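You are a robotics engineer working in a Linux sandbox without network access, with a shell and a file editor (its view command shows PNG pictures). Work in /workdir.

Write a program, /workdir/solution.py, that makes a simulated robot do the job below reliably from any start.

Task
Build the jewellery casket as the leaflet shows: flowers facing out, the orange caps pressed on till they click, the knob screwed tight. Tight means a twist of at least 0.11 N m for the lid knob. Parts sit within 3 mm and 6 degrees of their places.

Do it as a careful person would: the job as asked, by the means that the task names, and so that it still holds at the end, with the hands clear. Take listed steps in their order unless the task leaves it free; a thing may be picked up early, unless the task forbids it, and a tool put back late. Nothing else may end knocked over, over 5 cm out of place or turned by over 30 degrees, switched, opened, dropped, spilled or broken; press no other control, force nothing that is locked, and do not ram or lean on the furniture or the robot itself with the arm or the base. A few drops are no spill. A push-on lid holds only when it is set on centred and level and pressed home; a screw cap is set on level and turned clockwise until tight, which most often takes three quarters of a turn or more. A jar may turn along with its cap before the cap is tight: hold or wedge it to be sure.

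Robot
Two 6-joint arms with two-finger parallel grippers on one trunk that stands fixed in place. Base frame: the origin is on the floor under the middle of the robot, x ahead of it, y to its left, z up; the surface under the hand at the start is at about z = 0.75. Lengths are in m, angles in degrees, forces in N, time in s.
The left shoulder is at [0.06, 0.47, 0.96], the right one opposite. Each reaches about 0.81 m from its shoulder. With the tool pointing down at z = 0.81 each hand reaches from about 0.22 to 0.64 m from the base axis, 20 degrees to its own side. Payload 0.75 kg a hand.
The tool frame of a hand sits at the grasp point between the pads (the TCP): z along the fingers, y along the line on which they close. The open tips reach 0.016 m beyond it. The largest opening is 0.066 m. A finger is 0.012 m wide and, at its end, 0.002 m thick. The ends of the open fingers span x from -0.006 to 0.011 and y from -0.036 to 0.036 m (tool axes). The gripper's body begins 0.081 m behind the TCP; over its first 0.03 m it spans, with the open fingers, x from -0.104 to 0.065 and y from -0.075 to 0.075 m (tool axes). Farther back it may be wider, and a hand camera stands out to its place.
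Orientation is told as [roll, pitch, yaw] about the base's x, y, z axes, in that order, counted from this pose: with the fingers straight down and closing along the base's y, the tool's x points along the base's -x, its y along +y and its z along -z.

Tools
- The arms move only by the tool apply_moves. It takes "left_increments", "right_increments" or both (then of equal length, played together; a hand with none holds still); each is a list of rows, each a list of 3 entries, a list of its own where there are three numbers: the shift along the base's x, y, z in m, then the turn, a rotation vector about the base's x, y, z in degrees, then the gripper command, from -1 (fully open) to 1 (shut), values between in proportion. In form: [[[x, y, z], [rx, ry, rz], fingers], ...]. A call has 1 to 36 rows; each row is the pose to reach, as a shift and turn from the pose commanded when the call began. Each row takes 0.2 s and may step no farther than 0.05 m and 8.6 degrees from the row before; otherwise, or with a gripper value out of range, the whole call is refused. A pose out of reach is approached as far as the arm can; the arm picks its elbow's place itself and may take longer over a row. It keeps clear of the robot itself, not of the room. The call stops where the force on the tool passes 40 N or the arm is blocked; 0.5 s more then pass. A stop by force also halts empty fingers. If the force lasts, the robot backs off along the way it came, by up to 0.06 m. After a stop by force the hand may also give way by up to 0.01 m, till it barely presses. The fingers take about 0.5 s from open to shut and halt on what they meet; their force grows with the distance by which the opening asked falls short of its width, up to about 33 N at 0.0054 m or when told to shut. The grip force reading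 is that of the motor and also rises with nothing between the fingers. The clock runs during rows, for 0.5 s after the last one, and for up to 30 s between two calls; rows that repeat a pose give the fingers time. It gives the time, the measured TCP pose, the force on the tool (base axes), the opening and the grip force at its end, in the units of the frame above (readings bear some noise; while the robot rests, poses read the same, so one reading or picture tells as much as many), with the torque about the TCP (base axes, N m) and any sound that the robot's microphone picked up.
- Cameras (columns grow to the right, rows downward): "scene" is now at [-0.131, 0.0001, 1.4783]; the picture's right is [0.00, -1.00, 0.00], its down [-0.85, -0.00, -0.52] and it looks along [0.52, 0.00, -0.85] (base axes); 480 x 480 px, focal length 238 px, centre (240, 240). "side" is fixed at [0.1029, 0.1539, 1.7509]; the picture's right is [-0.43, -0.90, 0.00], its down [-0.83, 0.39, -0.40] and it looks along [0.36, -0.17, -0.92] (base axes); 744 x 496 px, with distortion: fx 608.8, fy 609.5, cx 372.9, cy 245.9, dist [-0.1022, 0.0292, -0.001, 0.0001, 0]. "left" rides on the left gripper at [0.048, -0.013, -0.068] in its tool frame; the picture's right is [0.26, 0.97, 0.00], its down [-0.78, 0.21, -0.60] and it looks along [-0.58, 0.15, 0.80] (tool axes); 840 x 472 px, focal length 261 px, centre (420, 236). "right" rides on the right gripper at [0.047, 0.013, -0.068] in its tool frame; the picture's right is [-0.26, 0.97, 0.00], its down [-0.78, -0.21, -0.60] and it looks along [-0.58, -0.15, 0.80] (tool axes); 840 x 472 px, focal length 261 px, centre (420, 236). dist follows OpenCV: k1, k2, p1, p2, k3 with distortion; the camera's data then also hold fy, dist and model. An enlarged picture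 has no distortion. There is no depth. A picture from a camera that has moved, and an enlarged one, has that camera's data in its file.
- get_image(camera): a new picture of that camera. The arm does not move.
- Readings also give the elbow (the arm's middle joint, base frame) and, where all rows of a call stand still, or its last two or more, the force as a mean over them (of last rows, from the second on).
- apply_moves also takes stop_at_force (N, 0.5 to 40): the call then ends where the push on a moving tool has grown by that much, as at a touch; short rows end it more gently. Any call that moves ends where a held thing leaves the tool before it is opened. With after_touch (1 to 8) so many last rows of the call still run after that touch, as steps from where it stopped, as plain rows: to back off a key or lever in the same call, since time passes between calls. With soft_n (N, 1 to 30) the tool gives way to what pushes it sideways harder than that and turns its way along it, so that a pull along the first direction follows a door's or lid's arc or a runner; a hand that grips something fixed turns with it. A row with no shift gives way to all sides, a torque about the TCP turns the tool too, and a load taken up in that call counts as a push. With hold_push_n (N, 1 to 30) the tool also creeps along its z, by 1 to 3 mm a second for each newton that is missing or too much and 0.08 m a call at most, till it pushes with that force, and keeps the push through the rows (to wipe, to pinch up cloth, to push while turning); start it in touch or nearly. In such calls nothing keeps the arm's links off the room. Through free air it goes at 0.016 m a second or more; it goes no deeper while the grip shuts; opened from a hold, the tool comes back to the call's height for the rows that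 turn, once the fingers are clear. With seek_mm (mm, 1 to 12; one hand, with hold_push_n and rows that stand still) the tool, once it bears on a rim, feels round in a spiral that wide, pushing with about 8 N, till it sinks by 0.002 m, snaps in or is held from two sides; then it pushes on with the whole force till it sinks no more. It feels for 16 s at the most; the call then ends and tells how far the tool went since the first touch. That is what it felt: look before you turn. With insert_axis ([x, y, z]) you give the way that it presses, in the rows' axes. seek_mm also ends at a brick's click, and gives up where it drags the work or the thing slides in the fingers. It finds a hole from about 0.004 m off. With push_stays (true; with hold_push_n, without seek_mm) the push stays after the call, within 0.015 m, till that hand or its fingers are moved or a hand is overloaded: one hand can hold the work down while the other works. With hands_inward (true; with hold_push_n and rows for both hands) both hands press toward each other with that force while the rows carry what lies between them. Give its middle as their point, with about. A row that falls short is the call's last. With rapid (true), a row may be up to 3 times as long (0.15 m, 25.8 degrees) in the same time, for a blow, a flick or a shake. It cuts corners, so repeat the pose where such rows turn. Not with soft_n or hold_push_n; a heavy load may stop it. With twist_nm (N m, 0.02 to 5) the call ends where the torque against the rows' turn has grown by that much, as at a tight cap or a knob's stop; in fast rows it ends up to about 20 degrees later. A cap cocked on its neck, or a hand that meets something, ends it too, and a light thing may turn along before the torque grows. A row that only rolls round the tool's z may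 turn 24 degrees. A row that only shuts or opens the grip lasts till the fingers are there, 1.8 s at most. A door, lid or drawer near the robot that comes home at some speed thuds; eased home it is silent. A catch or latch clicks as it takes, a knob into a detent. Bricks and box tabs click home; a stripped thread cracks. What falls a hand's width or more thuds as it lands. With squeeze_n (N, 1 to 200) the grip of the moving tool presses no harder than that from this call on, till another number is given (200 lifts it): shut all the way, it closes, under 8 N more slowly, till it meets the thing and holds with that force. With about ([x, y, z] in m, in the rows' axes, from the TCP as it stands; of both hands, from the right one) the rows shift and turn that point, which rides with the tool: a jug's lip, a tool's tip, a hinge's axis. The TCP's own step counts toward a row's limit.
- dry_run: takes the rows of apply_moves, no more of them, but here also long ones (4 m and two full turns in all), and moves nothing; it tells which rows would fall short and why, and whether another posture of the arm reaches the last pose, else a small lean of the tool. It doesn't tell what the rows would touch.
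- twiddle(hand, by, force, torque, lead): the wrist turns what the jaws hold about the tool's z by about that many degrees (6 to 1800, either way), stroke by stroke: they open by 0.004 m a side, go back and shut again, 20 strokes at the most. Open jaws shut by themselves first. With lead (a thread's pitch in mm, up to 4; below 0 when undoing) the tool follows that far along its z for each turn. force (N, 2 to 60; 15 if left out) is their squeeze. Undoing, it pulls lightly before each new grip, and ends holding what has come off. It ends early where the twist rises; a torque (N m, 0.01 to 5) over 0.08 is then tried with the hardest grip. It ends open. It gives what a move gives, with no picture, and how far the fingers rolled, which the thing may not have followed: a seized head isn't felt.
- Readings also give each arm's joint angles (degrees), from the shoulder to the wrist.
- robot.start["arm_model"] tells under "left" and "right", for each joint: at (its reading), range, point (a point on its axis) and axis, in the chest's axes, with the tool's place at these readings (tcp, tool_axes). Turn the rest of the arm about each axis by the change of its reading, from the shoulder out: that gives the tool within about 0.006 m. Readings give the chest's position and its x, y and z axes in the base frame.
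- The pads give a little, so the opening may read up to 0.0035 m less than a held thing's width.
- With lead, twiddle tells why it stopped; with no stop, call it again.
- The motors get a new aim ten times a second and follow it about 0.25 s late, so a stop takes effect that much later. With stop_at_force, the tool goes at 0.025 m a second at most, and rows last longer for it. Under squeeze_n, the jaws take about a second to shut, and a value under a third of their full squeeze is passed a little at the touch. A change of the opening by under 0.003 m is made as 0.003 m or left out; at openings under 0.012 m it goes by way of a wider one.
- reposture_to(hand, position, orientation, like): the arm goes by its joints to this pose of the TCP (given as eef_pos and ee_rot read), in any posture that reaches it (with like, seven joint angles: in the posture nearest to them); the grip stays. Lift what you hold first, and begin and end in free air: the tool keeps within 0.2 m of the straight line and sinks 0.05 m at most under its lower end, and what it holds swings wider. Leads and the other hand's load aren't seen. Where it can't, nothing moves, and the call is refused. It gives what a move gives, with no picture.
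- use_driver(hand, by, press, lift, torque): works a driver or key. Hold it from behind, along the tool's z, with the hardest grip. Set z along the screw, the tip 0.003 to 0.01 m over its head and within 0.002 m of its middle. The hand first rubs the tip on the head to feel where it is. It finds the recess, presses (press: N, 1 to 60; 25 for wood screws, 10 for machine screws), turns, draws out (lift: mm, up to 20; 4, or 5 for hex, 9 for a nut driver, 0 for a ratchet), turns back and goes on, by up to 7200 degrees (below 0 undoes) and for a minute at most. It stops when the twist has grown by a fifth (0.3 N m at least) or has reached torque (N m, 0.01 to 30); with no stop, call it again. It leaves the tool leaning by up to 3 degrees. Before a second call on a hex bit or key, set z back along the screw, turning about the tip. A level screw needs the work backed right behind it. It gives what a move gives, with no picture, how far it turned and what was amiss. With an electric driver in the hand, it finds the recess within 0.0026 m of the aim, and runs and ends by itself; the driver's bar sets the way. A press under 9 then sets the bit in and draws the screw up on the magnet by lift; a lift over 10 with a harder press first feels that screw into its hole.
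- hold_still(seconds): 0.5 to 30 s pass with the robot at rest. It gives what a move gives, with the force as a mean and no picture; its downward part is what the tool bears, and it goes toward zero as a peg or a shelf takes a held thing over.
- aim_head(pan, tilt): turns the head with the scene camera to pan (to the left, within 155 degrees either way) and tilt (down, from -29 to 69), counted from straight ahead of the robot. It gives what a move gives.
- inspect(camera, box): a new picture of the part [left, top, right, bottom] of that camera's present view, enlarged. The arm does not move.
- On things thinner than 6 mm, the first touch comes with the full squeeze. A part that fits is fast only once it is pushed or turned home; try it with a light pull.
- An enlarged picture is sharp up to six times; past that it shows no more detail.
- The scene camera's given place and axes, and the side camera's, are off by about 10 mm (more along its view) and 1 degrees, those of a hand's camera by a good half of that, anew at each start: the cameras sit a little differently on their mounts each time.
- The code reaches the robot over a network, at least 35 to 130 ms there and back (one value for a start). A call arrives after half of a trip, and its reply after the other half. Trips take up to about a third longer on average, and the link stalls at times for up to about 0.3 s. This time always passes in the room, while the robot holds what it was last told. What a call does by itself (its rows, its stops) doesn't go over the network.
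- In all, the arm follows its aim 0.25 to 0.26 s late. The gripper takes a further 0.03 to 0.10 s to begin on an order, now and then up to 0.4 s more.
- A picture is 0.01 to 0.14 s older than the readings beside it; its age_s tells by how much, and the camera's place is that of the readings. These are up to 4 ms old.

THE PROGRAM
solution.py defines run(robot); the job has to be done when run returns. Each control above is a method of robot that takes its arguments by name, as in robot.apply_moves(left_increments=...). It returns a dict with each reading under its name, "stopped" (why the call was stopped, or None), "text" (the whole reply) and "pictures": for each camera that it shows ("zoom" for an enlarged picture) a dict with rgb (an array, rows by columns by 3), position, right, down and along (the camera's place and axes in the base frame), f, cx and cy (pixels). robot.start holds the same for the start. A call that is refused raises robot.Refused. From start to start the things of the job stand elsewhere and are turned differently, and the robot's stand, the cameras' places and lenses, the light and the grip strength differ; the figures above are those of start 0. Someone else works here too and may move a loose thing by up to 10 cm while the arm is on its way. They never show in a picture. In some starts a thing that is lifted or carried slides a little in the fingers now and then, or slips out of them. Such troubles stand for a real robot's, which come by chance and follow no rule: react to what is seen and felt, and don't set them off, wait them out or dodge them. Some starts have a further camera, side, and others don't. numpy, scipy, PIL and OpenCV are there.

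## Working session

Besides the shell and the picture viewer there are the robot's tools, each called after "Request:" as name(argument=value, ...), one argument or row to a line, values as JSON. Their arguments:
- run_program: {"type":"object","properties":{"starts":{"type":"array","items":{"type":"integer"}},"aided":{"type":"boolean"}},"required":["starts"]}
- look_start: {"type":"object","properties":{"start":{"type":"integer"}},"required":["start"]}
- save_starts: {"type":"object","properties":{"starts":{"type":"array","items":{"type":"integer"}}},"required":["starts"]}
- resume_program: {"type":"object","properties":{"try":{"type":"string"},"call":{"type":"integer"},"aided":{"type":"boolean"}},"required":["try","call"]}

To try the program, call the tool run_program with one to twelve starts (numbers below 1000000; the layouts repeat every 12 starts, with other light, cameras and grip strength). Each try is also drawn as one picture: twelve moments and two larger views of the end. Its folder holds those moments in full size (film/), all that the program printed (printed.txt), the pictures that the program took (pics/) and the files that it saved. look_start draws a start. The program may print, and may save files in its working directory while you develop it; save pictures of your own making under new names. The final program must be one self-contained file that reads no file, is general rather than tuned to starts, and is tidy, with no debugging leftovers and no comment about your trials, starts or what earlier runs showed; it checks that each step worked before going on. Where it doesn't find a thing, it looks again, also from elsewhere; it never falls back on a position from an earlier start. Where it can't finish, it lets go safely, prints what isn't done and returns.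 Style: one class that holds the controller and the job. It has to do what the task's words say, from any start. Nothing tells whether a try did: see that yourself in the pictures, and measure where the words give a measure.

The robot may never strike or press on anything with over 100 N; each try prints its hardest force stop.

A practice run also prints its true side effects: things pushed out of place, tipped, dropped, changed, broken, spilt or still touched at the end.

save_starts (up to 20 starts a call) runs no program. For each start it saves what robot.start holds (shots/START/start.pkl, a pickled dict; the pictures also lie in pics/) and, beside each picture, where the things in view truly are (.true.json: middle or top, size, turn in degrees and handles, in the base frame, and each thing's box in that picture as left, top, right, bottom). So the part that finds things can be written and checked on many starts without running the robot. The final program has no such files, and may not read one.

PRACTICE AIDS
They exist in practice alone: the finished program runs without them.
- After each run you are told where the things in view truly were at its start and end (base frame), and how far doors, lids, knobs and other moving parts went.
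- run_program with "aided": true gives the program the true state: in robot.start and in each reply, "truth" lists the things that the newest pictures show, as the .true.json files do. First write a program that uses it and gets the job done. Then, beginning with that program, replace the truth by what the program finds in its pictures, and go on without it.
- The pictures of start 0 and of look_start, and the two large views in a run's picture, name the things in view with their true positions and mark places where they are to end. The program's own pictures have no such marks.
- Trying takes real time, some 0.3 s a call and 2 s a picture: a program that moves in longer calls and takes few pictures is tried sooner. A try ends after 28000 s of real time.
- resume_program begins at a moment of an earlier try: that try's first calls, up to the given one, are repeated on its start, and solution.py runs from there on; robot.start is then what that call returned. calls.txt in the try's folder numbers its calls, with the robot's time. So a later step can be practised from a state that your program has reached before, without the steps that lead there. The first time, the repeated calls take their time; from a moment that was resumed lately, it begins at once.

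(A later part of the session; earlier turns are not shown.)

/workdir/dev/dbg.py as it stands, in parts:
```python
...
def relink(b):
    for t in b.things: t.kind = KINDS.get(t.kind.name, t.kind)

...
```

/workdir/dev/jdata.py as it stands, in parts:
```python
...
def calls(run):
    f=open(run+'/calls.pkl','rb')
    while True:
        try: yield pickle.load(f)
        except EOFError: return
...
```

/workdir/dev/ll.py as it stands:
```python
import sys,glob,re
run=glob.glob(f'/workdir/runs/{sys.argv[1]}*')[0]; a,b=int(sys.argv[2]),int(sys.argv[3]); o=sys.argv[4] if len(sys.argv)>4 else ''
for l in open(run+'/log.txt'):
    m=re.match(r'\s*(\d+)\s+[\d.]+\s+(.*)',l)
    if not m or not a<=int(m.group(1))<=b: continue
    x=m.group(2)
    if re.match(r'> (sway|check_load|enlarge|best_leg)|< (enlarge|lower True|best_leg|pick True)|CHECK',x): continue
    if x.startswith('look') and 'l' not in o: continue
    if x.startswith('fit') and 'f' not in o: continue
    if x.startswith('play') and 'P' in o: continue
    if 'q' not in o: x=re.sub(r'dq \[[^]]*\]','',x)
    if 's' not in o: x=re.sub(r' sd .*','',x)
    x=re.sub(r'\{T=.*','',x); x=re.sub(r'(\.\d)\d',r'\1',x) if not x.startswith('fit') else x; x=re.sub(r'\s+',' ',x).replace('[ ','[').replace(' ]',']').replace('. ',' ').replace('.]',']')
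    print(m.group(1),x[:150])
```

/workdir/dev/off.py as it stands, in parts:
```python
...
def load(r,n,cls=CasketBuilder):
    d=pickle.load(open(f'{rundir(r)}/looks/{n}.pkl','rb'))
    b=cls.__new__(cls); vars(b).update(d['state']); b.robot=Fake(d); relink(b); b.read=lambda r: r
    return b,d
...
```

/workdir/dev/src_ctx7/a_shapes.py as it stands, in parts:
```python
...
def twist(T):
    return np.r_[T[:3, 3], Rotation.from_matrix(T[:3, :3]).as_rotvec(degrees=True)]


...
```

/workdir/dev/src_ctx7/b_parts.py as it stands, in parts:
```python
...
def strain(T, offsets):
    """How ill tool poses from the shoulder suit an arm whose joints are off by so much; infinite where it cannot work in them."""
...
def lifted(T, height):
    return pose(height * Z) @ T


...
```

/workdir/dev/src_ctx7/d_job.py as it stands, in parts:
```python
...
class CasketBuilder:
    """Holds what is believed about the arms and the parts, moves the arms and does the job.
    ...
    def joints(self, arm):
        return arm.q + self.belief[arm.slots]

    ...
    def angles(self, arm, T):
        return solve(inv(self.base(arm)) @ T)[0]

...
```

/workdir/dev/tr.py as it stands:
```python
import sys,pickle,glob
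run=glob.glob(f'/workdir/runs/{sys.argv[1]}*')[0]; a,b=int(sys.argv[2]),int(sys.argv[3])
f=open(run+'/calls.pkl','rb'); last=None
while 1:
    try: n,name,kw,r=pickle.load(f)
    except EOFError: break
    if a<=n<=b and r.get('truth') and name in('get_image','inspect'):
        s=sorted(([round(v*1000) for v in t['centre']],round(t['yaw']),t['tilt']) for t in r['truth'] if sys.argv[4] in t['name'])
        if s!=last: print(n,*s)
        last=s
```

```bash
cd /workdir/dev; cat src/b_parts.py
```

```text
# The kit. A plate's axes start at the middle of its lower edge, with y along it and its flowers toward -x.

FLOOR, RAIL, CROSS, SHELF, RIM, TABLE = 10, 15, 31, 52, 61, -8
WOOD_TINT, TIGHT, SLANT = (38, 12, 0.2), 0.25, 8.5
CORNERS = [(50, -75), (50, 75), (-50, 75), (-50, -75)]


def frame_solids():
    solids = [box((-62, 62), (-87, 87), (0, FLOOR), WALNUT, 0.1, bevel=1.6)]
    for corner in CORNERS:
        sx, sy = np.sign(corner)
        for xs, ys in (((46, 58), (71, 83)), ((42, 47), (67, 72)), ((53, 58), (67, 71)), ((42, 46), (78, 83))):
            solids.append(box(sx * np.array(xs), sy * np.array(ys), (FLOOR, RIM), WALNUT, 0.1))
        solids += moved([lathe([(2.55, RIM), (2.55, 66.7), (1.5, 68.8)], WOOD, 0.1, 12)], pose((*corner, 0)))
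    return solids + [box((3 * s, 7 * s), ys, (FLOOR, RAIL), WALNUT, 0.1) for s in (-1, 1) for ys in ((-62, -34), (-16, 16), (34, 62))]


def board_solids():
    strips = [((63.5 * s, 69.8 * s), (-20, 20), (0, 4.5)) for s in (-1, 1)] + [((-20, 20), (88.5 * s, 94.8 * s), (0, 4.5)) for s in (-1, 1)]
    strips += [((x + 3 * s, x + 9 * s), (y - 35, y + 35), (0, 9.6)) for _, x, y in RACKS for s in (-1, 1)]
    strips += [((-172, -93), (y - 4, y + 4), (0, 10)) for y in (183, 267)]
    return [box((-200, 110), (-370, 370), (TABLE, 0), GREY, 1)] + [box(*strip, WOOD, 0.5) for strip in strips]


def pinch(point, bite, yaw, lean):
    """The tool's pose that has the point between its pads, bite from their tips; it leans so that its camera is on top."""
    return pose(point, Z * yaw) @ pose(turn=Y * lean) @ DOWN @ pose((-3.2, 0, bite - 16.5))


def make_kind(name, style, solids, balls, width, grips, seats, tint, spins=(0,), tilts=(), host=None, **more):
    """grips: tool poses with their costs; spins: turns about z that leave the part the same; tilts: how else it may be put down."""
    corners = np.vstack([s.corners for s in solids])
    return Bag(name=name, style=style, solids=solids, balls=np.array(balls), width=width, seats=seats, tint=tint, tilts=tilts, host=host,
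               corners=corners, half=corners[:, 1].max(), height=corners[:, 2].max(), costs=np.tile([cost for _, cost in grips], len(spins)),
               grips=np.array([pose(turn=Z * spin) @ G for spin in spins for G, _ in grips]), classes=np.tile(range(len(grips)), len(spins)), **more)


def plate(name, pieces, holds, seats, face=WOOD, tint=WOOD_TINT, host=None):
    """A plate is held by its upper edge; one that lies flat is taken across its width and stood on its end first."""
    solids = [box((-2.5, 2.5), ys, zs, WOOD, 0.1, paint={0: face}) for ys, zs in pieces]
    half, height = np.max(pieces, (0, 2))
    grips = [(pinch((0, y, height - depth), 0, yaw, lean), (lean / 30) ** 2 + (y / 40) ** 2 + (17 - depth) / 6)
             for yaw, lean, y, depth in product((-90, 90), range(-55, 56, 5), holds, (17, 11))]
    grips += [(pose((0, y, height / 2), Y * side) @ pinch(Z * (4.9 * np.sin(np.radians(abs(lean))) - 3), 0, yaw, lean), (lean / 45) ** 2 + (y / 30) ** 2)
              for side, yaw, lean, y in product((-90, 90), (-90, 90), range(-30, 61, 15), holds)]
    balls = [(0, y, z, 2.5) for y in np.linspace(2.5 - half, half - 2.5, 15) for z in (2.5, height / 2, height - 2.5)]
    return make_kind(name, 'plate', solids, balls, 5, grips, seats, tint, tilts=[90 * X, -90 * X, 90 * Y, -90 * Y], host=host, painted=face != WOOD)


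def barrel(name, profile, colour, tint, bore, pin, bite, seats, host=None):
    radius, middle = profile[1][0], profile[-1][1] / 2
    grips = [(pinch((0, 0, middle), bite, 0, lean), ((lean - 5) / 35) ** 2) for lean in range(-150, 151, 10)]
    return make_kind(name, 'barrel', [lathe(profile, colour, 0.12, 24)], [(0, 0, middle, radius + 1)], 2 * radius, grips, seats, tint,
                     range(0, 360, 15), [10 * Y, 90 * Y, 100 * Y], host, bore=bore, pin=pin, rim=profile[0][0])


def lid():
    ring = [(46.5, 59.5), (34.5, 71.5), (-34.5, 71.5), (-46.5, 59.5), (-46.5, -59.5), (-34.5, -71.5), (34.5, -71.5), (46.5, -59.5)]
    solids = [loft([[(x, y, z) for x, y in ring] for z in (0, 5)], RED, 0.1), lathe([(7.5, 5), (7.5, 17)], RED, 0.2, paint={-1: BRASS}),
              lathe([(3, 17), (3, 23.2), (2.1, 24)], BRASS, 0.3, 10)]
    grips = [(pinch((0, 0, 10), 0, yaw, lean), ((lean - 10) / 30) ** 2) for yaw in range(0, 360, 10) for lean in range(-40, 46, 5)]
    balls = [(x, y, 4, 4) for x in np.linspace(-42, 42, 7) for y in np.linspace(-67, 67, 11)]
    return make_kind('lid', 'lid', solids, balls, 15, grips, [pose((0, 0, SHELF))], (-5, 9, 0.45))


RACKS = [('long panel', 15, 225), ('long panel', 70, 225), ('short panel', 10, -175), ('short panel', 70, -175),
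         ('long divider', -40, 225), ('short divider', 10, -300), ('short divider', 70, -300)]
KINDS = {kind.name: kind for kind in (
    plate('long panel', [((-70.4, 70.4), (0, 50.8))], range(-48, 49, 12),
          [pose((50, 0, FLOOR), 180 * Z), pose((-50, 0, FLOOR))], BLUE, (242, 22, 0.25)),
    plate('short panel', [((-45.4, 45.4), (0, 50.8))], range(-27, 28, 9),
          [pose((0, 75, FLOOR), -90 * Z), pose((0, -75, FLOOR), 90 * Z)], GREEN, (128, 28, 0.25)),
    plate('long divider', [((-71.5, 71.5), (0, 21))] + [(ys, (21, 41.8)) for ys in ((-71.5, -28), (-22, 22), (28, 71.5))],
          (-45, -8, 0, 8, 45), [pose((0, 0, FLOOR))]),
    plate('short divider', [((-46.4, 46.4), (21, 41.8)), ((-46.4, -3), (0, 21)), ((3, 46.4), (0, 21))],
          (-30, -25, -20, -15, 15, 20, 25, 30), [pose((0, 25, FLOOR), 90 * Z), pose((0, -25, FLOOR), 90 * Z)], host='long divider'),
    barrel('cap', [(6.8, 0), (8, 3), (8, 11), (6, 16.1)], ORANGE, (11, 9, 0.57), 2.6, 8, 2.5,
           [pose((x, y, RIM)) for x, y in CORNERS]),
    lid(),
    barrel('knob', [(9, 0), (13, 5), (13, 15), (10, 20)], YELLOW, (57, 13, 0.35), 3.1, 7, 3,
           [pose((0, 0, SHELF + 17))], host='lid'))}
FRAME, BOARD = frame_solids(), board_solids()
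SURROUNDINGS = [box((-260, 600), (-900, 900), (-100, TABLE), GREY, 9),
                loft([[(105, y, TABLE), (400, y, TABLE), (400, y, 260), (300, y, 260)] for y in (-165, 225)], GREY, 9),
                box((180, 600), (-900, 900), (TABLE, 70), GREY, 9)]


# The robot. Joint angles run from the waist to the wrist's roll, each counted about +z or +y of the upright arm.

JOINTS = [(Z, (0, 0, 0)), (Y, (59.55, 0, 300)), (Y, (0, 0, 300)), (Z, (0, 0, 0)), (Y, (0, 0, 0)), (Z, (0, 0, 199.8))]
STIFFNESS = np.radians([100, 265, 400, 65, 180, 60]) * 1000
FRICTION = np.array([0.14, 0.53, 0.13, 0.08, 0.17, 0.12])
OPEN, SHUT, PADS = 66, 0, pose((3, 0, 13))


def chain(q):
    """The poses of the six joints and of the tool, from the shoulder."""
    T, poses = np.eye(4), []
    for angle, (axis, link) in zip(q, JOINTS):
        poses.append(T @ pose(turn=axis * angle))
        T = poses[-1].copy()
        T[:3, 3] += T[:3, :3] @ link
    return poses + [T]


def solve(T):
    """The joint angles for tool poses from the shoulder, and how far the wrist has to reach."""
    x, y, z = np.moveaxis(T[..., :3, 3] - 199.8 * T[..., :3, 2], -1, 0)
    upper, kink = np.hypot(59.55, 300), np.arctan2(59.55, 300)
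    waist, reach = np.arctan2(y, x), np.sqrt(x * x + y * y + z * z)
    bend = np.arccos(np.clip((reach ** 2 - upper ** 2 - 300 ** 2) / (600 * upper), -1, 1))
    shoulder = np.arctan2(np.hypot(x, y), z) - np.arctan2(300 * np.sin(bend), upper + 300 * np.cos(bend)) - kink
    c, s, cw, sw = (f(a)[..., None] for a in (shoulder + bend + kink, waist) for f in (np.cos, np.sin))
    out, across, up = cw * T[..., 0, :] + sw * T[..., 1, :], cw * T[..., 1, :] - sw * T[..., 0, :], T[..., 2, :]
    under, ahead = c * out - s * up, s * out + c * up
    wrist = np.arctan2(across[..., 2], under[..., 2]), np.arccos(np.clip(ahead[..., 2], -1, 1)), np.arctan2(ahead[..., 1], -ahead[..., 0])
    return np.degrees(np.stack([waist, shoulder, bend + kink, *wrist], -1)), reach


def strain(T, offsets):
    """How ill tool poses from the shoulder suit an arm whose joints are off by so much; infinite where it cannot work in them."""
    q, reach = solve(T)
    q = q - offsets
    cost = (np.maximum(reach - 540, 0) / 30) ** 2 + ((np.maximum([45, 40] - q[..., [2, 4]], 0) / [5, 15]) ** 2).sum(-1)
    able = (reach > 200) & (np.abs(q - [0, -5, 104, 0, 68, 0]) < [120, 73.5, 76, 130, 53, 167]).all(-1)
    return np.where(able, cost + (q[..., 3] / 120) ** 2 + (q[..., 5] / 250) ** 2, np.inf)


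def levers(poses, point):
    """The torque on each joint for each newton at the point."""
    joints = np.array(poses[:6])
    return np.cross([T[:3, :3] @ axis for T, (axis, _) in zip(poses, JOINTS)], point - joints[:, :3, 3])


def sag(q):
    """How far the joints give under the arm's own weight."""
    poses, torque = chain(q), np.zeros(6)
    for joint, point, weight in ((1, (30, 0, 150), 14), (2, (0, 0, 150), 3.3), (5, (-8, 0, 85), 8)):
        torque[:joint + 1] -= levers(poses, carry(poses[joint], point))[:joint + 1, 2] * weight
    return torque / STIFFNESS


def finger_solids(gap):
    """The fingers' wedges and rounded knuckles, then their carriages, in the tool's axes."""
    wedge = [(8.1, 16.5), (21.1, -48), (-25.1, -48), (-1.7, 16.5)]
    knuckle = [(16.75 + 10.3 * np.cos(a), -48.75 + 10.3 * np.sin(a)) for a in np.arange(16) * np.pi / 8]
    shapes = [(wedge, ((0, 0.101), (1.9, 0.439)), 0.2), (knuckle, ((7.5, 0), (26.85, 0)), 0.4),
              ([(19, -48), (19, -81), (-22, -81), (-26, -48)], ((7, 0), (27, 0)), 1)]
    return [loft([[(x, side * (gap / 2 + y + slope * (16.5 - z)), z) for x, z in shape] for y, slope in faces], BLACK, doubt, bevel=0)
            for shape, faces, doubt in shapes for side in (-1, 1)]


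def arm_solids(q, gap, lens):
    """The hand and the forearm, generously, from the shoulder."""
    rough = [box((-26, 34), (-80, 80), (-108, -75), BLACK, 9), box((-118, 0), (-30, 30), (-138, -87), BLACK, 9),
             box(*(lens + [5, 0, -7] + np.array([[-26], [26]])).T, BLACK, 9), lathe([(52, -250), (45, -90)], BLACK, 9, 8)]
    poses = chain(q)
    return moved(finger_solids(gap) + rough, poses[6]) + moved([lathe([(45, -30), (45, 320)], BLACK, 9, 8)], poses[2])


def hand_balls(gap, lens):
    """Balls that fill the hand, in the tool's axes."""
    balls = [(*(lens + [5, 0, -7]), 17), (-12, 0, -112, 34), (0, 0, -160, 38), (0, 0, -200, 48)]
    balls += [(x, y, -90, 15) for x in (-8, 16) for y in range(-65, 66, 26)] + [(x, y, z, 19) for x, z in ((-97, -108), (-75, -117)) for y in (-9, 9)]
    for side in (-1, 1):
        balls.append((0, side * (gap / 2 + 17), -66, 25))
        for back in (1, 5, 10, 16, 24, 33, 43, 54, 65):
            r = 0.95 + 0.17 * back
            balls += [(x, side * (gap / 2 + 0.1 * back + r), 16.5 - back, r) for x in np.linspace(r - 1.7 - 0.37 * back, 8.1 + 0.28 * back - r, 3)]
    return np.array(balls)


def carry_balls(T, balls):
    return np.c_[carry(T, balls[:, :3]), balls[:, 3]]


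def ease(t):
    t = np.clip(t, 0, 1)
    return t * t * (3 - 2 * t)


def lifted(T, height):
    return pose(height * Z) @ T


def grounded(kind, T):
    """The pose raised or lowered until the part touches the board."""
    return lifted(T, -carry(T, kind.corners)[:, 2].min())


def slanted(kind, end, height, slant=0, inward=0):
    """A plate's pose from its seat, with the lower corner at that end so high and so far inward, and the other higher by slant."""
    return pose((0, -end * inward, height - FLOOR)) @ about(Y * end * kind.half, -X * end * np.degrees(slant / kind.half / 2))


def squared(kind, T):
    """The pose of a part in the tool's axes, changed the least so that it lies squarely between the fingers."""
    axis, kept = (T[:3, np.abs(T[1, :3]).argmax()], Y) if kind.style == 'plate' else (T[:3, 2], X + Z)
    T = about(PADS[:3, 3], np.degrees(np.cross(axis, unit(axis * kept)))) @ T
    return pose(-Y * carry(T, Z * kind.height / 2)[1]) @ T


def girth(kind, grip):
    """How thick a part is between the fingers."""
    return kind.height if kind.style == 'plate' and abs(grip[2, 1]) > 0.5 else kind.width


def least(groups, values, count):
    out = np.full(count, np.inf)
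    np.minimum.at(out, groups, values)
    return out


def stage(T, point=(0, 0, 0), ways=(X,), pivot=None):
    """A step of an insertion: the part's pose, the point on it that is watched, and how that is worked to and fro if it sticks."""
    return Bag(T=T, point=np.array(point, float), ways=ways, pivot=pivot)
```

```bash
cd /workdir/dev; python3 - <<'E'
import cv2,numpy as np,pickle
R='/workdir/runs/023_start39/fits/'
ims=[cv2.imread(R+n+'.jpg') for n in ['33_1','33_2','34_1','36_2']]
ims=[cv2.resize(i,(480,480)) for i in ims]
cv2.imwrite('/tmp/s.png',np.vstack([np.hstack(ims[:2]),np.hstack(ims[2:])]))
f=open('/workdir/runs/023_start39/calls.pkl','rb')
while True:
    try: n,name,kw,r=pickle.load(f)
    except EOFError: break
    if n in (24,25,26): print(n,name,r.get('left_finger_gap'),r.get('left_eef_pos'),r.get('heard'),r['stopped'], r['left_grasp_force'])
E
```

```text
24 apply_moves 0.0038 [0.5064, 0.4025, 0.8072] None None 33.0
25 apply_moves 0.0 [0.5059, 0.4025, 0.8355] None stopped in row 5 (left hand): the held thing left the tool; the commanded pose is now the measured one 25.8
26 reposture_to 0.0 [0.5056, 0.4026, 0.8335] None None 25.9
```

View /tmp/s.png

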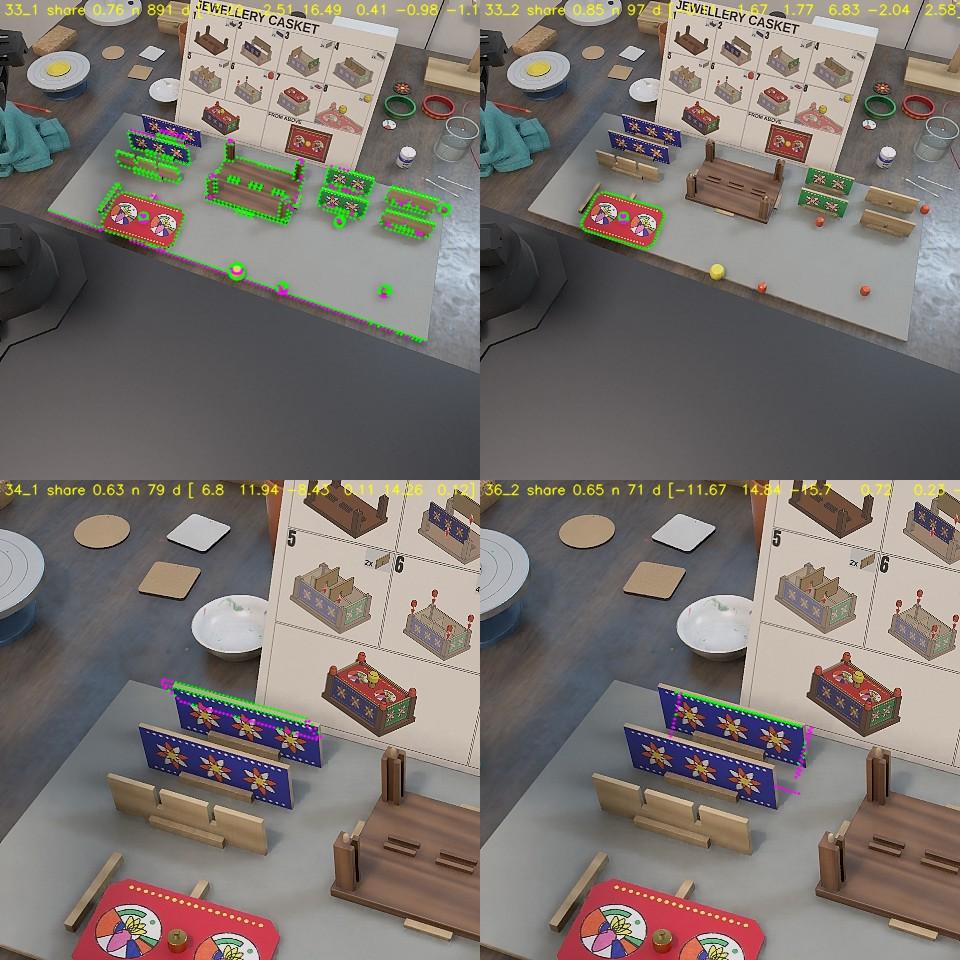

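```bash
cd /workdir/dev; python3 ll.py 023_start38 661 696 f | cut -c1-190; python3 tr.py 023_start38 660 700 "lid knob" | tail -12; grep -n "> pick" ../runs/023_start38/log.txt | tail -3 | cut -c1-250
```

```text
661 fit1 share 0.91 n 319 d [-0.4 -0.36 0.2 -0.09 0.06 -0.05]
661 fit2 share 0.44 n 8 d [-0 0.03 0.02 -0 0 -0.02]
661 > misfit view lid
661 fit3 share 0.94 n 202 d [0.56 -0.32 0.7 0.05 0.27 -0.32]
661 < misfit [0.5 0.3 0.7 0.0 0.2 0.3]
661 > fit_part knob
661 > pick {thing=knob arm=right grip=T[-5.3 3.1 22.4 36.4 136 -13.2] to=T[1.1 -0.0 69 -0 -0 89.9] drop=0 cost=4.1 girth=26 seat=T[-0 0 69 0 0 90]}
662 play 26 at [-247.1 451.0 283.2] miss [1.6 -0.2 -0.0] [-0.1 -0.2 0.0] F [6 2 3] gap 28.8
663 play 28 at [147.6 -342.6 60.4] miss [-0.0 -0.6 1.0] [-0.2 0.1 -0.0] F [-8 -5 2] gap 66.0
663 > locate right knob
665 fit1 share 0.00 n 0 d [-0 0 0 -0 -0 -0]
665 fit2 share 0.00 n 0 d [-0 0 0 -0 -0 -0]
666 > orient view knob
666 fit1 share 0.21 n 44 d [-2.07 1.06 -0.06 0.01 -0.5 0.01]
666 fit2 share 0.53 n 113 d [-3.97 2.1 1.68 -2.36 -0.76 0.01]
666 fit3 share 0.98 n 210 d [-4.97 -3.31 -3.29 -0.56 0.14 -0]
666 < orient True
666 < pick False
666 > pick {thing=knob arm=right grip=T[-5.0 -8.7 0.4 -61.8 -35.6 -107.0] to=T[-155 -165 13 -90.7 -52.3 90.7] drop=0 cost=17.7 girth=26 seat=None}
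668 play 47 at [145.1 -357.0 55.9] miss [-0.9 -3.2 -3.9] [-0.1 0.5 -0.5] F [-6 -2 3] gap 66.0
668 > locate right knob
670 fit1 share 0.53 n 78 d [2.27 -0.2 0.92 -0.04 -0.03 -0.26]
671 > orient view knob
671 fit1 share 0.22 n 41 d [-1.65 -2.13 4.77 -1.26 2.01 -0.03]
671 fit2 share 0.41 n 90 d [-10.96 -7.53 -1.01 -1.38 1.42 0]
671 fit3 share 0.95 n 207 d [-11.76 8.26 0.35 0.02 0.52 -0]
671 < orient True
672 play 3 at [146.0 -350.9 38.4] miss [-0.1 1.3 -0.0] [-0.0 0.3 -0.1] F [-7 -2 3] gap 49.9
674 fit1 share 0.70 n 96 d [0.7 -0.19 0.4 -0.01 -0.1 -0.03]
674 fit2 share 0.86 n 87 d [0.33 0.29 0.51 -0.03 -0.17 -0.01]
675 play 3 at [145.7 -352.7 22.4] miss [-0.1 -0.7 0.4] [0.1 0.2 -0.0] F [-5 -1 4] gap 40.0
675 > settle right T[145.8 -352.0 14.0 -46.4 113 26.0] speed=4
676 play 4 at [145.0 -352.6 13.7] miss [-0.8 -0.5 -0.3] [0.1 0.1 -0.3] F [-5 -1 4] gap 40.0
677 > raise_load right
678 play 5 at [152.1 -343.6 43.7] miss [0.1 0.4 1.3] [0.1 0.0 -0] F [4 1 -5] gap 24.2
678 > set_down right T[-155 -165 13 -90.7 -52.3 90.7]
680 play 63 at [-154.9 -184.8 206.2] miss [50.8 60.0 146.8] [84.3 26.0 16.6] F [3 3 2] gap 24.2
680 > see_load right
682 fit1 share 0.87 n 218 d [-2.74 -1.32 -0.73 -0.29 0.17 0.44]
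683 fit1 share 0.77 n 132 d [-0.38 0.31 0.13 0.2 0.65 -0.06]
683 < see_load True
685 play 27 at [-139.3 -163.1 262.7] miss [68.3 85.3 222.2] [113.8 35.7 21.9] F [-6 -5 -1] gap 24.2
687 play 38 at [-165.6 -198.5 196.7] miss [42.4 50.5 159.5] [83.4 27 14.9] F [6 7 0] gap 24.2
687 > lower right T[-155 -165 -1 -90.7 -52.3 90.7] 
689 play 29 at [-132.5 -168.7 348.0] miss [68.7 69.5 158.9] [148.5 47.0 26.5] F [-4 -2 -0] gap 24.2
689 < lower False
690 play 2 at [-132.5 -168.4 350.5] miss [-0.0 0.2 2.5] [2.2 0.8 0.6] F [-4 -3 1] gap 24.2
690 > release right
691 SOUND thud
692 SOUND thud
692 play 6 at [-138.7 -185.3 388.3] miss [0.4 0.6 -2.0] [2.1 0.9 0.8] F [5 4 -2] gap 40.0
692 > pick {thing=knob arm=right grip=T[-11.9 -3.2 16.2 -156.2 -20.5 -72.8] to=T[1.1 0 69 0 0 59.9] drop=0 cost=4.2 girth=26 seat=T[-0 0 69 0 0 60]}
693 play 34 at [-145.2 -173.0 64.6] miss [1.8 2.7 -5.3] [0.6 1.2 2.4] F [2 6 -3] gap 66.0
693 > locate right knob
695 fit1 share 0.75 n 586 d [-0.8 -1.24 -2.08 -0.12 0.16 -0.06]
695 > lose knob
695 SETBACK Setback the knob is not where it was
695 > withdraw left
695 > withdraw right
696 play 5 at [-141.5 -168.2 106.3] miss [3.1 3.9 -4.7] [0.3 1.0 2.3] F [-0 -0 -4] gap 66.0
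696 > survey
661 ([639, -246, 761], -28, 180)
682 ([321, -90, 965], -67, 83)
695 ([200, -55, 58], 149, 161)
1393: 661  949.8     > pick {thing=knob arm=right grip=T[ -5.39   3.11  22.4   36.44 136.   -13.26] to=T[ 1.18 -0.01 69.   -0.   -0.   89.95] drop=0 cost=4.10 girth=26 seat=T[-0.  0. 69.  0.  0. 90.]}
1407: 666  963.5     > pick {thing=knob arm=right grip=T[  -5.05   -8.74    0.48  -61.82  -35.69 -107.07] to=T[-155.   -165.     13.    -90.73  -52.38   90.73] drop=0 cost=17.76 girth=26 seat=None}
1446: 692 1012.1     > pick {thing=knob arm=right grip=T[ -11.98   -3.21   16.23 -156.29  -20.58  -72.88] to=T[ 1.18  0.   69.    0.    0.   59.95] drop=0 cost=4.22 girth=26 seat=T[-0.  0. 69.  0.  0. 60.]}
```

```bash
cd /workdir/dev; grep -h -E "> pick|set_down" ../runs/021_start26/log.txt | grep -A3 "thing=knob" | cut -c1-220; python3 tr.py 021_start26 600 760 "lid knob" | head -20;  grep -h -E "> pick|set_down" ../runs/023_start45/log.txt | grep -A1 "thing=cap" | cut -c1-220
```

```text
 634  952.0     > pick {thing=knob arm=right grip=T[  -7.87   -7.87   18.28 -144.45  -59.83  -52.58] to=T[-0.25  0.68 69.    0.    0.   -0.27] drop=0 cost=4.53 girth=26 seat=T[-0.  0. 69.  0.  0.  0.]}
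 639  965.0     > pick {thing=knob arm=right grip=T[  5.86  -5.86  -1.13 -19.61 -47.34 -42.05] to=T[-156.34 -240.     13.    -54.92  -71.57   11.77] drop=0 cost=19.47 girth=26 seat=None}
 654  990.1     > set_down right T[-156.34 -240.     13.    -54.92  -71.57   11.77]
 665 1011.0     > pick {thing=knob arm=left grip=T[  -9.52    0.     20.09 -173.87    0.    -46.59] to=T[  -0.25    0.68   69.     -0.      0.   -105.27] drop=0 cost=1.42 girth=26 seat=T[   0.    0.   69.   -0.    0. -10
603 ([639, -246, 761], -28, 180)
653 ([639, -245, 761], -28, 180)
658 ([321, -134, 802], -122, 86)
670 ([322, -129, 771], -120, 90)
681 ([323, -129, 771], -120, 90)
685 ([490, 101, 872], -7, 1)
689 ([486, 104, 852], -7, 1)
703 ([484, 101, 843], -7, 0)
714 ([484, 102, 842], 114, 0)
726 ([484, 101, 841], -123, 0)
737 ([484, 101, 841], -6, 0)
748 ([484, 102, 840], 114, 0)
759 ([484, 101, 839], -126, 0)
 557  882.2     > pick {thing=cap arm=left grip=T[  0.     6.55  20.83 104.09 104.09 -37.89] to=T[49.78 75.8  61.    0.    0.   75.29] drop=0 cost=4.61 girth=16 seat=T[50. 75. 61.  0.  0. 75.]}
 592  937.7     > pick {thing=cap arm=right grip=T[  11.45    0.     16.72   -0.   -140.     -0.  ] to=T[ -49.42   75.47   61.     -0.     -0.   -134.95] drop=0 cost=2.92 girth=16 seat=T[ -50.   75.   61.   -0.   -0. -13
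 597  950.1     > pick {thing=cap arm=right grip=T[   2.96   11.06   16.72   88.27 -115.03   32.13] to=T[-49.42  75.47  61.     0.     0.   150.05] drop=0 cost=2.98 girth=16 seat=T[-50.  75.  61.   0.   0. 150.]}
 632  998.1     > pick {thing=cap arm=right grip=T[ -4.23   0.    21.77   0.   150.     0.  ] to=T[ 50.72 -74.36  61.    -0.    -0.    29.98] drop=0 cost=2.31 girth=16 seat=T[ 50. -75.  61.  -0.  -0.  30.]}
 637 1009.9     > pick {thing=cap arm=right grip=T[ -10.45   -6.03    0.25  -88.17  -23.62 -125.92] to=T[-158.03  -64.03    8.   -104.76   -0.     90.73] drop=0 cost=15.76 girth=16 seat=None}
 650 1037.4     > set_down right T[-158.03  -64.03    8.   -104.76   -0.     90.73]
 661 1055.4     > pick {thing=cap arm=right grip=T[ -9.77   0.    18.57 173.87  -0.    46.59] to=T[ 50.73 -74.37  61.     0.    -0.    14.98] drop=0 cost=2.47 girth=16 seat=T[ 50. -75.  61.   0.  -0.  15.]}
 696 1105.9     > pick {thing=cap arm=right grip=T[-12.06   0.     0.25 103.24  -0.   147.45] to=T[-158.03  -64.03    8.   -110.4    29.58  110.4 ] drop=0 cost=15.21 girth=16 seat=None}
 708 1127.2     > set_down right T[-158.03  -64.03    8.   -110.4    29.58  110.4 ]
 720 1150.2     > pick {thing=cap arm=right grip=T[ -9.77   0.    18.57 173.87  -0.    46.59] to=T[-49.48 -74.45  61.     0.    -0.   -15.04] drop=0 cost=1.88 girth=16 seat=T[-50. -75.  61.   0.  -0. -15.]}
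 752 1194.4     > pick {thing=lid arm=left grip=T[ -6.04  10.47  21.68 135.93 -78.48  42.86] to=T[ 0.62  0.58 52.   -0.    0.   -0.22] drop=0 cost=1.34 girth=15 seat=T[-0.  0. 52. -0.  0.  0.]}
```

```bash
cd /workdir/dev; python3 - <<'E'
from off import *
import pickle
f=open('/workdir/runs/023_start38/calls.pkl','rb')
while True:
    try: n,name,kw,r=pickle.load(f)
    except EOFError: break
    if 677<=n<=690 and name=='apply_moves': print(n,len(kw['right_increments']),r['right_joint angles'],r['right_eef_pos'], '|', r['text'][:0])
    if n in (679,680): print(r['text'][:300]); K=kw
b=CasketBuilder.__new__(CasketBuilder); vars(b).update(pickle.load(open('/workdir/runs/023_start38/cp/678.pkl','rb'))); relink(b)
arm=b.arms[1]; T=arm.leg.to
print('now',b.joints(arm), 'off', b.belief[arm.slots])
for h in (30,7,0,-14): print(h,b.angles(arm,lifted(T,h)@inv(arm.load.T)), b.angles(arm,lifted(T,h)@arm.leg.grip), b.strain(arm,lifted(T,h)@inv(arm.load.T)))
print(twist(inv(arm.load.T)), twist(arm.leg.grip))
E
python3 -c "
import pickle; s=pickle.load(open('/workdir/shots/0/start.pkl','rb')); print([(j['range']) for j in s['arm_model']['right']['joints']] if 'joints' in s['arm_model']['right'] else s['arm_model']['right'])"
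```

```text
677 2 [13.3, 50.4, 0.0, 90.9, 117.7, 30.7, -138.7] [0.6244, -0.244, 0.7673] | 
678 5 [13.3, 46.2, 0.0, 92.3, 113.8, 29.5, -133.9] [0.6249, -0.2439, 0.7966] | 
679 36 [41.8, 47.0, 0.0, 41.0, 38.3, 111.1, 3.6] [0.3507, -0.0553, 0.9823] | 
clock: 993.4
left_eef_pos: [0.2348, 0.5505, 1.0392]
left_ee_rot: [0.1, -5.3, 22.8]
left_ft_force: [1.0, 0.3, -0.7]
left_moment: [0.01, 0.0, 0.03]
left_finger_gap: 0.0288
left_grasp_force: 0.0
left_joint angles: [-24.8, -35.5, 0.0, 125.7, 0.1, 84.6, -2.1]
left_elbow: [-0.054, 0.417, 1.239]
right_eef_
680 27 [47.2, 51.1, 0.0, 33.5, 23.0, 125.6, 29.1] [0.3319, -0.0836, 0.9702] | 
clock: 995.5
left_eef_pos: [0.2348, 0.5505, 1.0393]
left_ee_rot: [0.1, -5.3, 22.8]
left_ft_force: [1.6, 0.2, 0.0]
left_moment: [-0.02, -0.03, 0.01]
left_finger_gap: 0.0288
left_grasp_force: 0.0
left_joint angles: [-24.8, -35.5, 0.0, 125.7, 0.1, 84.6, -2.1]
left_elbow: [-0.054, 0.417, 1.239]
right_ee
684 36 [40.9, 53.9, 0.0, 22.2, 46.0, 125.9, 18.1] [0.3479, -0.0663, 1.0237] | 
685 1 [40.9, 53.9, 0.0, 22.2, 46.0, 125.9, 18.1] [0.3479, -0.0663, 1.0237] | 
686 36 [39.9, 54.7, 0.0, 19.9, 50.6, 126.0, 16.9] [0.3499, -0.064, 1.0338] | 
687 16 [47.0, 45.6, 0.0, 46.0, 21.1, 120.8, 26.1] [0.3212, -0.0993, 0.9618] | 
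688 36 [34.7, 55.7, 0.0, 16.6, 77.2, 124.9, 9.1] [0.3554, -0.0717, 1.1018] | 
689 3 [34.6, 56.0, 0.0, 15.9, 77.5, 125.0, 9.4] [0.3554, -0.0718, 1.1023] | 
690 20 [34.5, 56.9, 0.0, 14.7, 79.8, 125.0, 9.0] [0.3554, -0.0713, 1.1044] | 
now [  12.6    46.17   92.25  115.94   30.3  -136.84] off [-0.71  0.   -0.01  2.17  0.79 -2.97]
30 [ 57.57  88.62  11.23  -3.56 159.43  80.03] [47.69 51.59 61.12 21.7  88.63 43.  ] inf
7 [ 57.57  90.46  11.23  -3.28 157.59  80.33] [47.69 53.88 61.36 21.74 86.3  42.07] inf
0 [ 57.57  91.01  11.23  -3.21 157.04  80.41] [47.69 54.62 61.34 21.76 85.62 41.8 ] inf
-14 [ 57.57  92.12  11.23  -3.07 155.94  80.56] [47.69 56.15 61.19 21.8  84.34 41.29] inf
[  7.49  -6.85   0.71 -21.96 -56.58 -38.5 ] [  -5.05   -8.74    0.48  -61.82  -35.69 -107.07]
{'at': [43.22, 18.41, 0.0, 81.62, 0.01, 80.76, 43.06], 'range': [[-175.0, 175.0], [-104.0, 70.0], [0.0, 0.0], [2.0, 178.0], [-175.0, 175.0], [-105.0, 126.0], [-175.0, 175.0]], 'point': [[0.06, -0.47, -0.048], [0.06, -0.47, 0.0], [0.06, -0.47, 0.0], [0.1702, -0.3664, 0.2659], [0.3137, -0.2316, 0.231], [0.3855, -0.1642, 0.2136], [0.3844, -0.1651, 0.1089]], 'axis': [[0.0, 0.0, 1.0], [-0.6848, 0.7288, 0.0], [0.0, 0.0, 0.0], [-0.6848, 0.7288, 0.0], [0.7176, 0.6743, -0.1741], [-0.6847, 0.7288, 0.0002], [-0.0102, -0.0092, -0.9999]], 'slides': [False, False, False, False, False, False, False], 'tcp': [0.3835, -0.166, 0.0139], 'tool_axes': [[-1.0, -0.0019, 0.0094], [-0.002, 1.0, -0.0092], [-0.0094, -0.0092, -0.9999]]}
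```

```bash
cd /workdir/dev; for r in ../runs/021_* ../runs/023_*; do echo -n "$(basename $r) "; grep "< turn" $r/log.txt | sed 's/.*< turn//' | tr -d ' ' | tail -9 | tr '\n' ' '; echo; done; python3 t35.py 023
```

```text
021_start24 [45.01,0.11] [47.51,0.10] [50.01,0.06] [52.51,0.05] [55.01,0.06] [57.51,0.01] [79.13,0.11] [81.63,0.14] [84.13,0.31] 
021_start25 [76.17,0.15] [78.67,0.16] [81.17,0.16] [83.67,0.23] [86.17,0.21] [88.67,0.11] [91.17,0.20] [93.67,0.16] [96.17,0.28] 
021_start26 [192,0.05] [240,0.02] [0,-0.03] [47.40,0.11] [49.90,0.16] [52.40,0.16] [54.90,0.22] [57.40,0.19] [59.90,0.26] 
021_start27 [48,0.14] [50.50,0.17] [53.00,0.13] [55.50,0.21] [58.00,0.19] [60.50,0.21] [63.00,0.22] [65.50,0.23] [68.00,0.24] 
021_start28 [53.26,0.11] [55.76,0.18] [58.26,0.17] [60.76,0.15] [63.26,0.17] [65.76,0.16] [68.26,0.21] [70.76,0.19] [73.26,0.29] 
021_start32 [50.50,0.14] [53.00,0.14] [55.50,0.13] [58.00,0.18] [60.50,0.19] [63.00,0.18] [65.50,0.19] [68.00,0.18] [70.50,0.21] 
021_start33 
021_start35 
023_start36 [0,0.04] [48,0.02] [75.58,0.11] [78.08,0.07] [80.58,0.09] [83.08,0.12] [85.58,0.05] [88.08,0.20] [90.58,0.25] 
023_start37 [38.29,0.08] [40.79,0.18] [43.29,0.11] [45.79,0.19] [48.29,0.16] [50.79,0.21] [53.29,0.23] [55.79,0.16] [58.29,0.27] 
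023_start38 
023_start39 
023_start40 [44.41,0.08] [46.91,0.18] [49.41,0.15] [51.91,0.19] [54.41,0.20] [56.91,0.17] [59.41,0.21] [61.91,0.23] [64.41,0.26] 
023_start41 [192,0.02] [240,-0.01] [0,0.01] [48,0.07] [61.43,0.11] [63.93,0.20] [66.43,0.22] [68.93,0.22] [71.43,0.35] 
023_start42 [48,0.07] [96,0.06] [144,0.01] [192,0.04] [240,0.05] [0,-0.03] [48,0.07] [67.89,0.11] [70.39,0.27] 
023_start43 [51.05,0.11] [53.55,0.11] [56.05,0.07] [58.55,0.10] [61.05,0.17] [63.55,0.19] [66.05,0.20] [68.55,0.22] [71.05,0.28] 
023_start44 [0,0.02] [48,0.03] [96,-0.00] [144,0.07] [150,0.06] [0,-0.01] [48,0.02] [73.31,0.11] [75.81,0.30] 
023_start45 [80.17,0.11] [82.67,0.08] [85.17,0.20] [87.67,0.16] [90,0.21] [0,0.04] [2.50,0.22] [5.00,0.15] [7.50,0.30] 
023_start46 [48,0.05] [96,0.03] [144,0.01] [192,0.02] [240,0.03] [0,-0.04] [48,0.10] [69.52,0.11] [72.02,0.33] 
023_start47 [120,0.02] [0,-0.02] [48,-0.02] [96,-0.00] [120,0.00] [0,-0.02] [48,0.05] [95.42,0.11] [97.92,0.39] 
023_start36 180:H short panel [-6 3 1] tilt 6/6
023_start37 14:R cap [11 -4 1]; 147:R cap [-11 42  1]; 576:R cap [-18 -87  1]
023_start38 561:R cap [ -2 -59  1]; 695:R knob [-143  20 -712]
023_start39 40:R long panel [ 0 1 25]
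023_start40 
023_start41 14:R cap [ 9 -4 1]
023_start42 
023_start43 396:H short divider [-2 3 3] tilt 0/0
023_start44 15:R short divider [10 0 1]; 15:R short divider [10 2 1]; 15:R cap [12 -6 1]; 15:R cap [10 -5 1]; 15:R knob [13 -1 0]
023_start45 15:R lid [ 7 3 -5]; 31:H long panel [ 2 0 -0] tilt 1/5; 653:H cap [-0 2 5] tilt 90/88
023_start46 15:R lid [ 6 6 -8]; 20:R short divider [9 2 1]; 20:R cap [10 -5 1]; 20:R cap [ 9 -4 1]; 20:R knob [11 -3 0]
023_start47 570:R cap [-39 -64  1]
```

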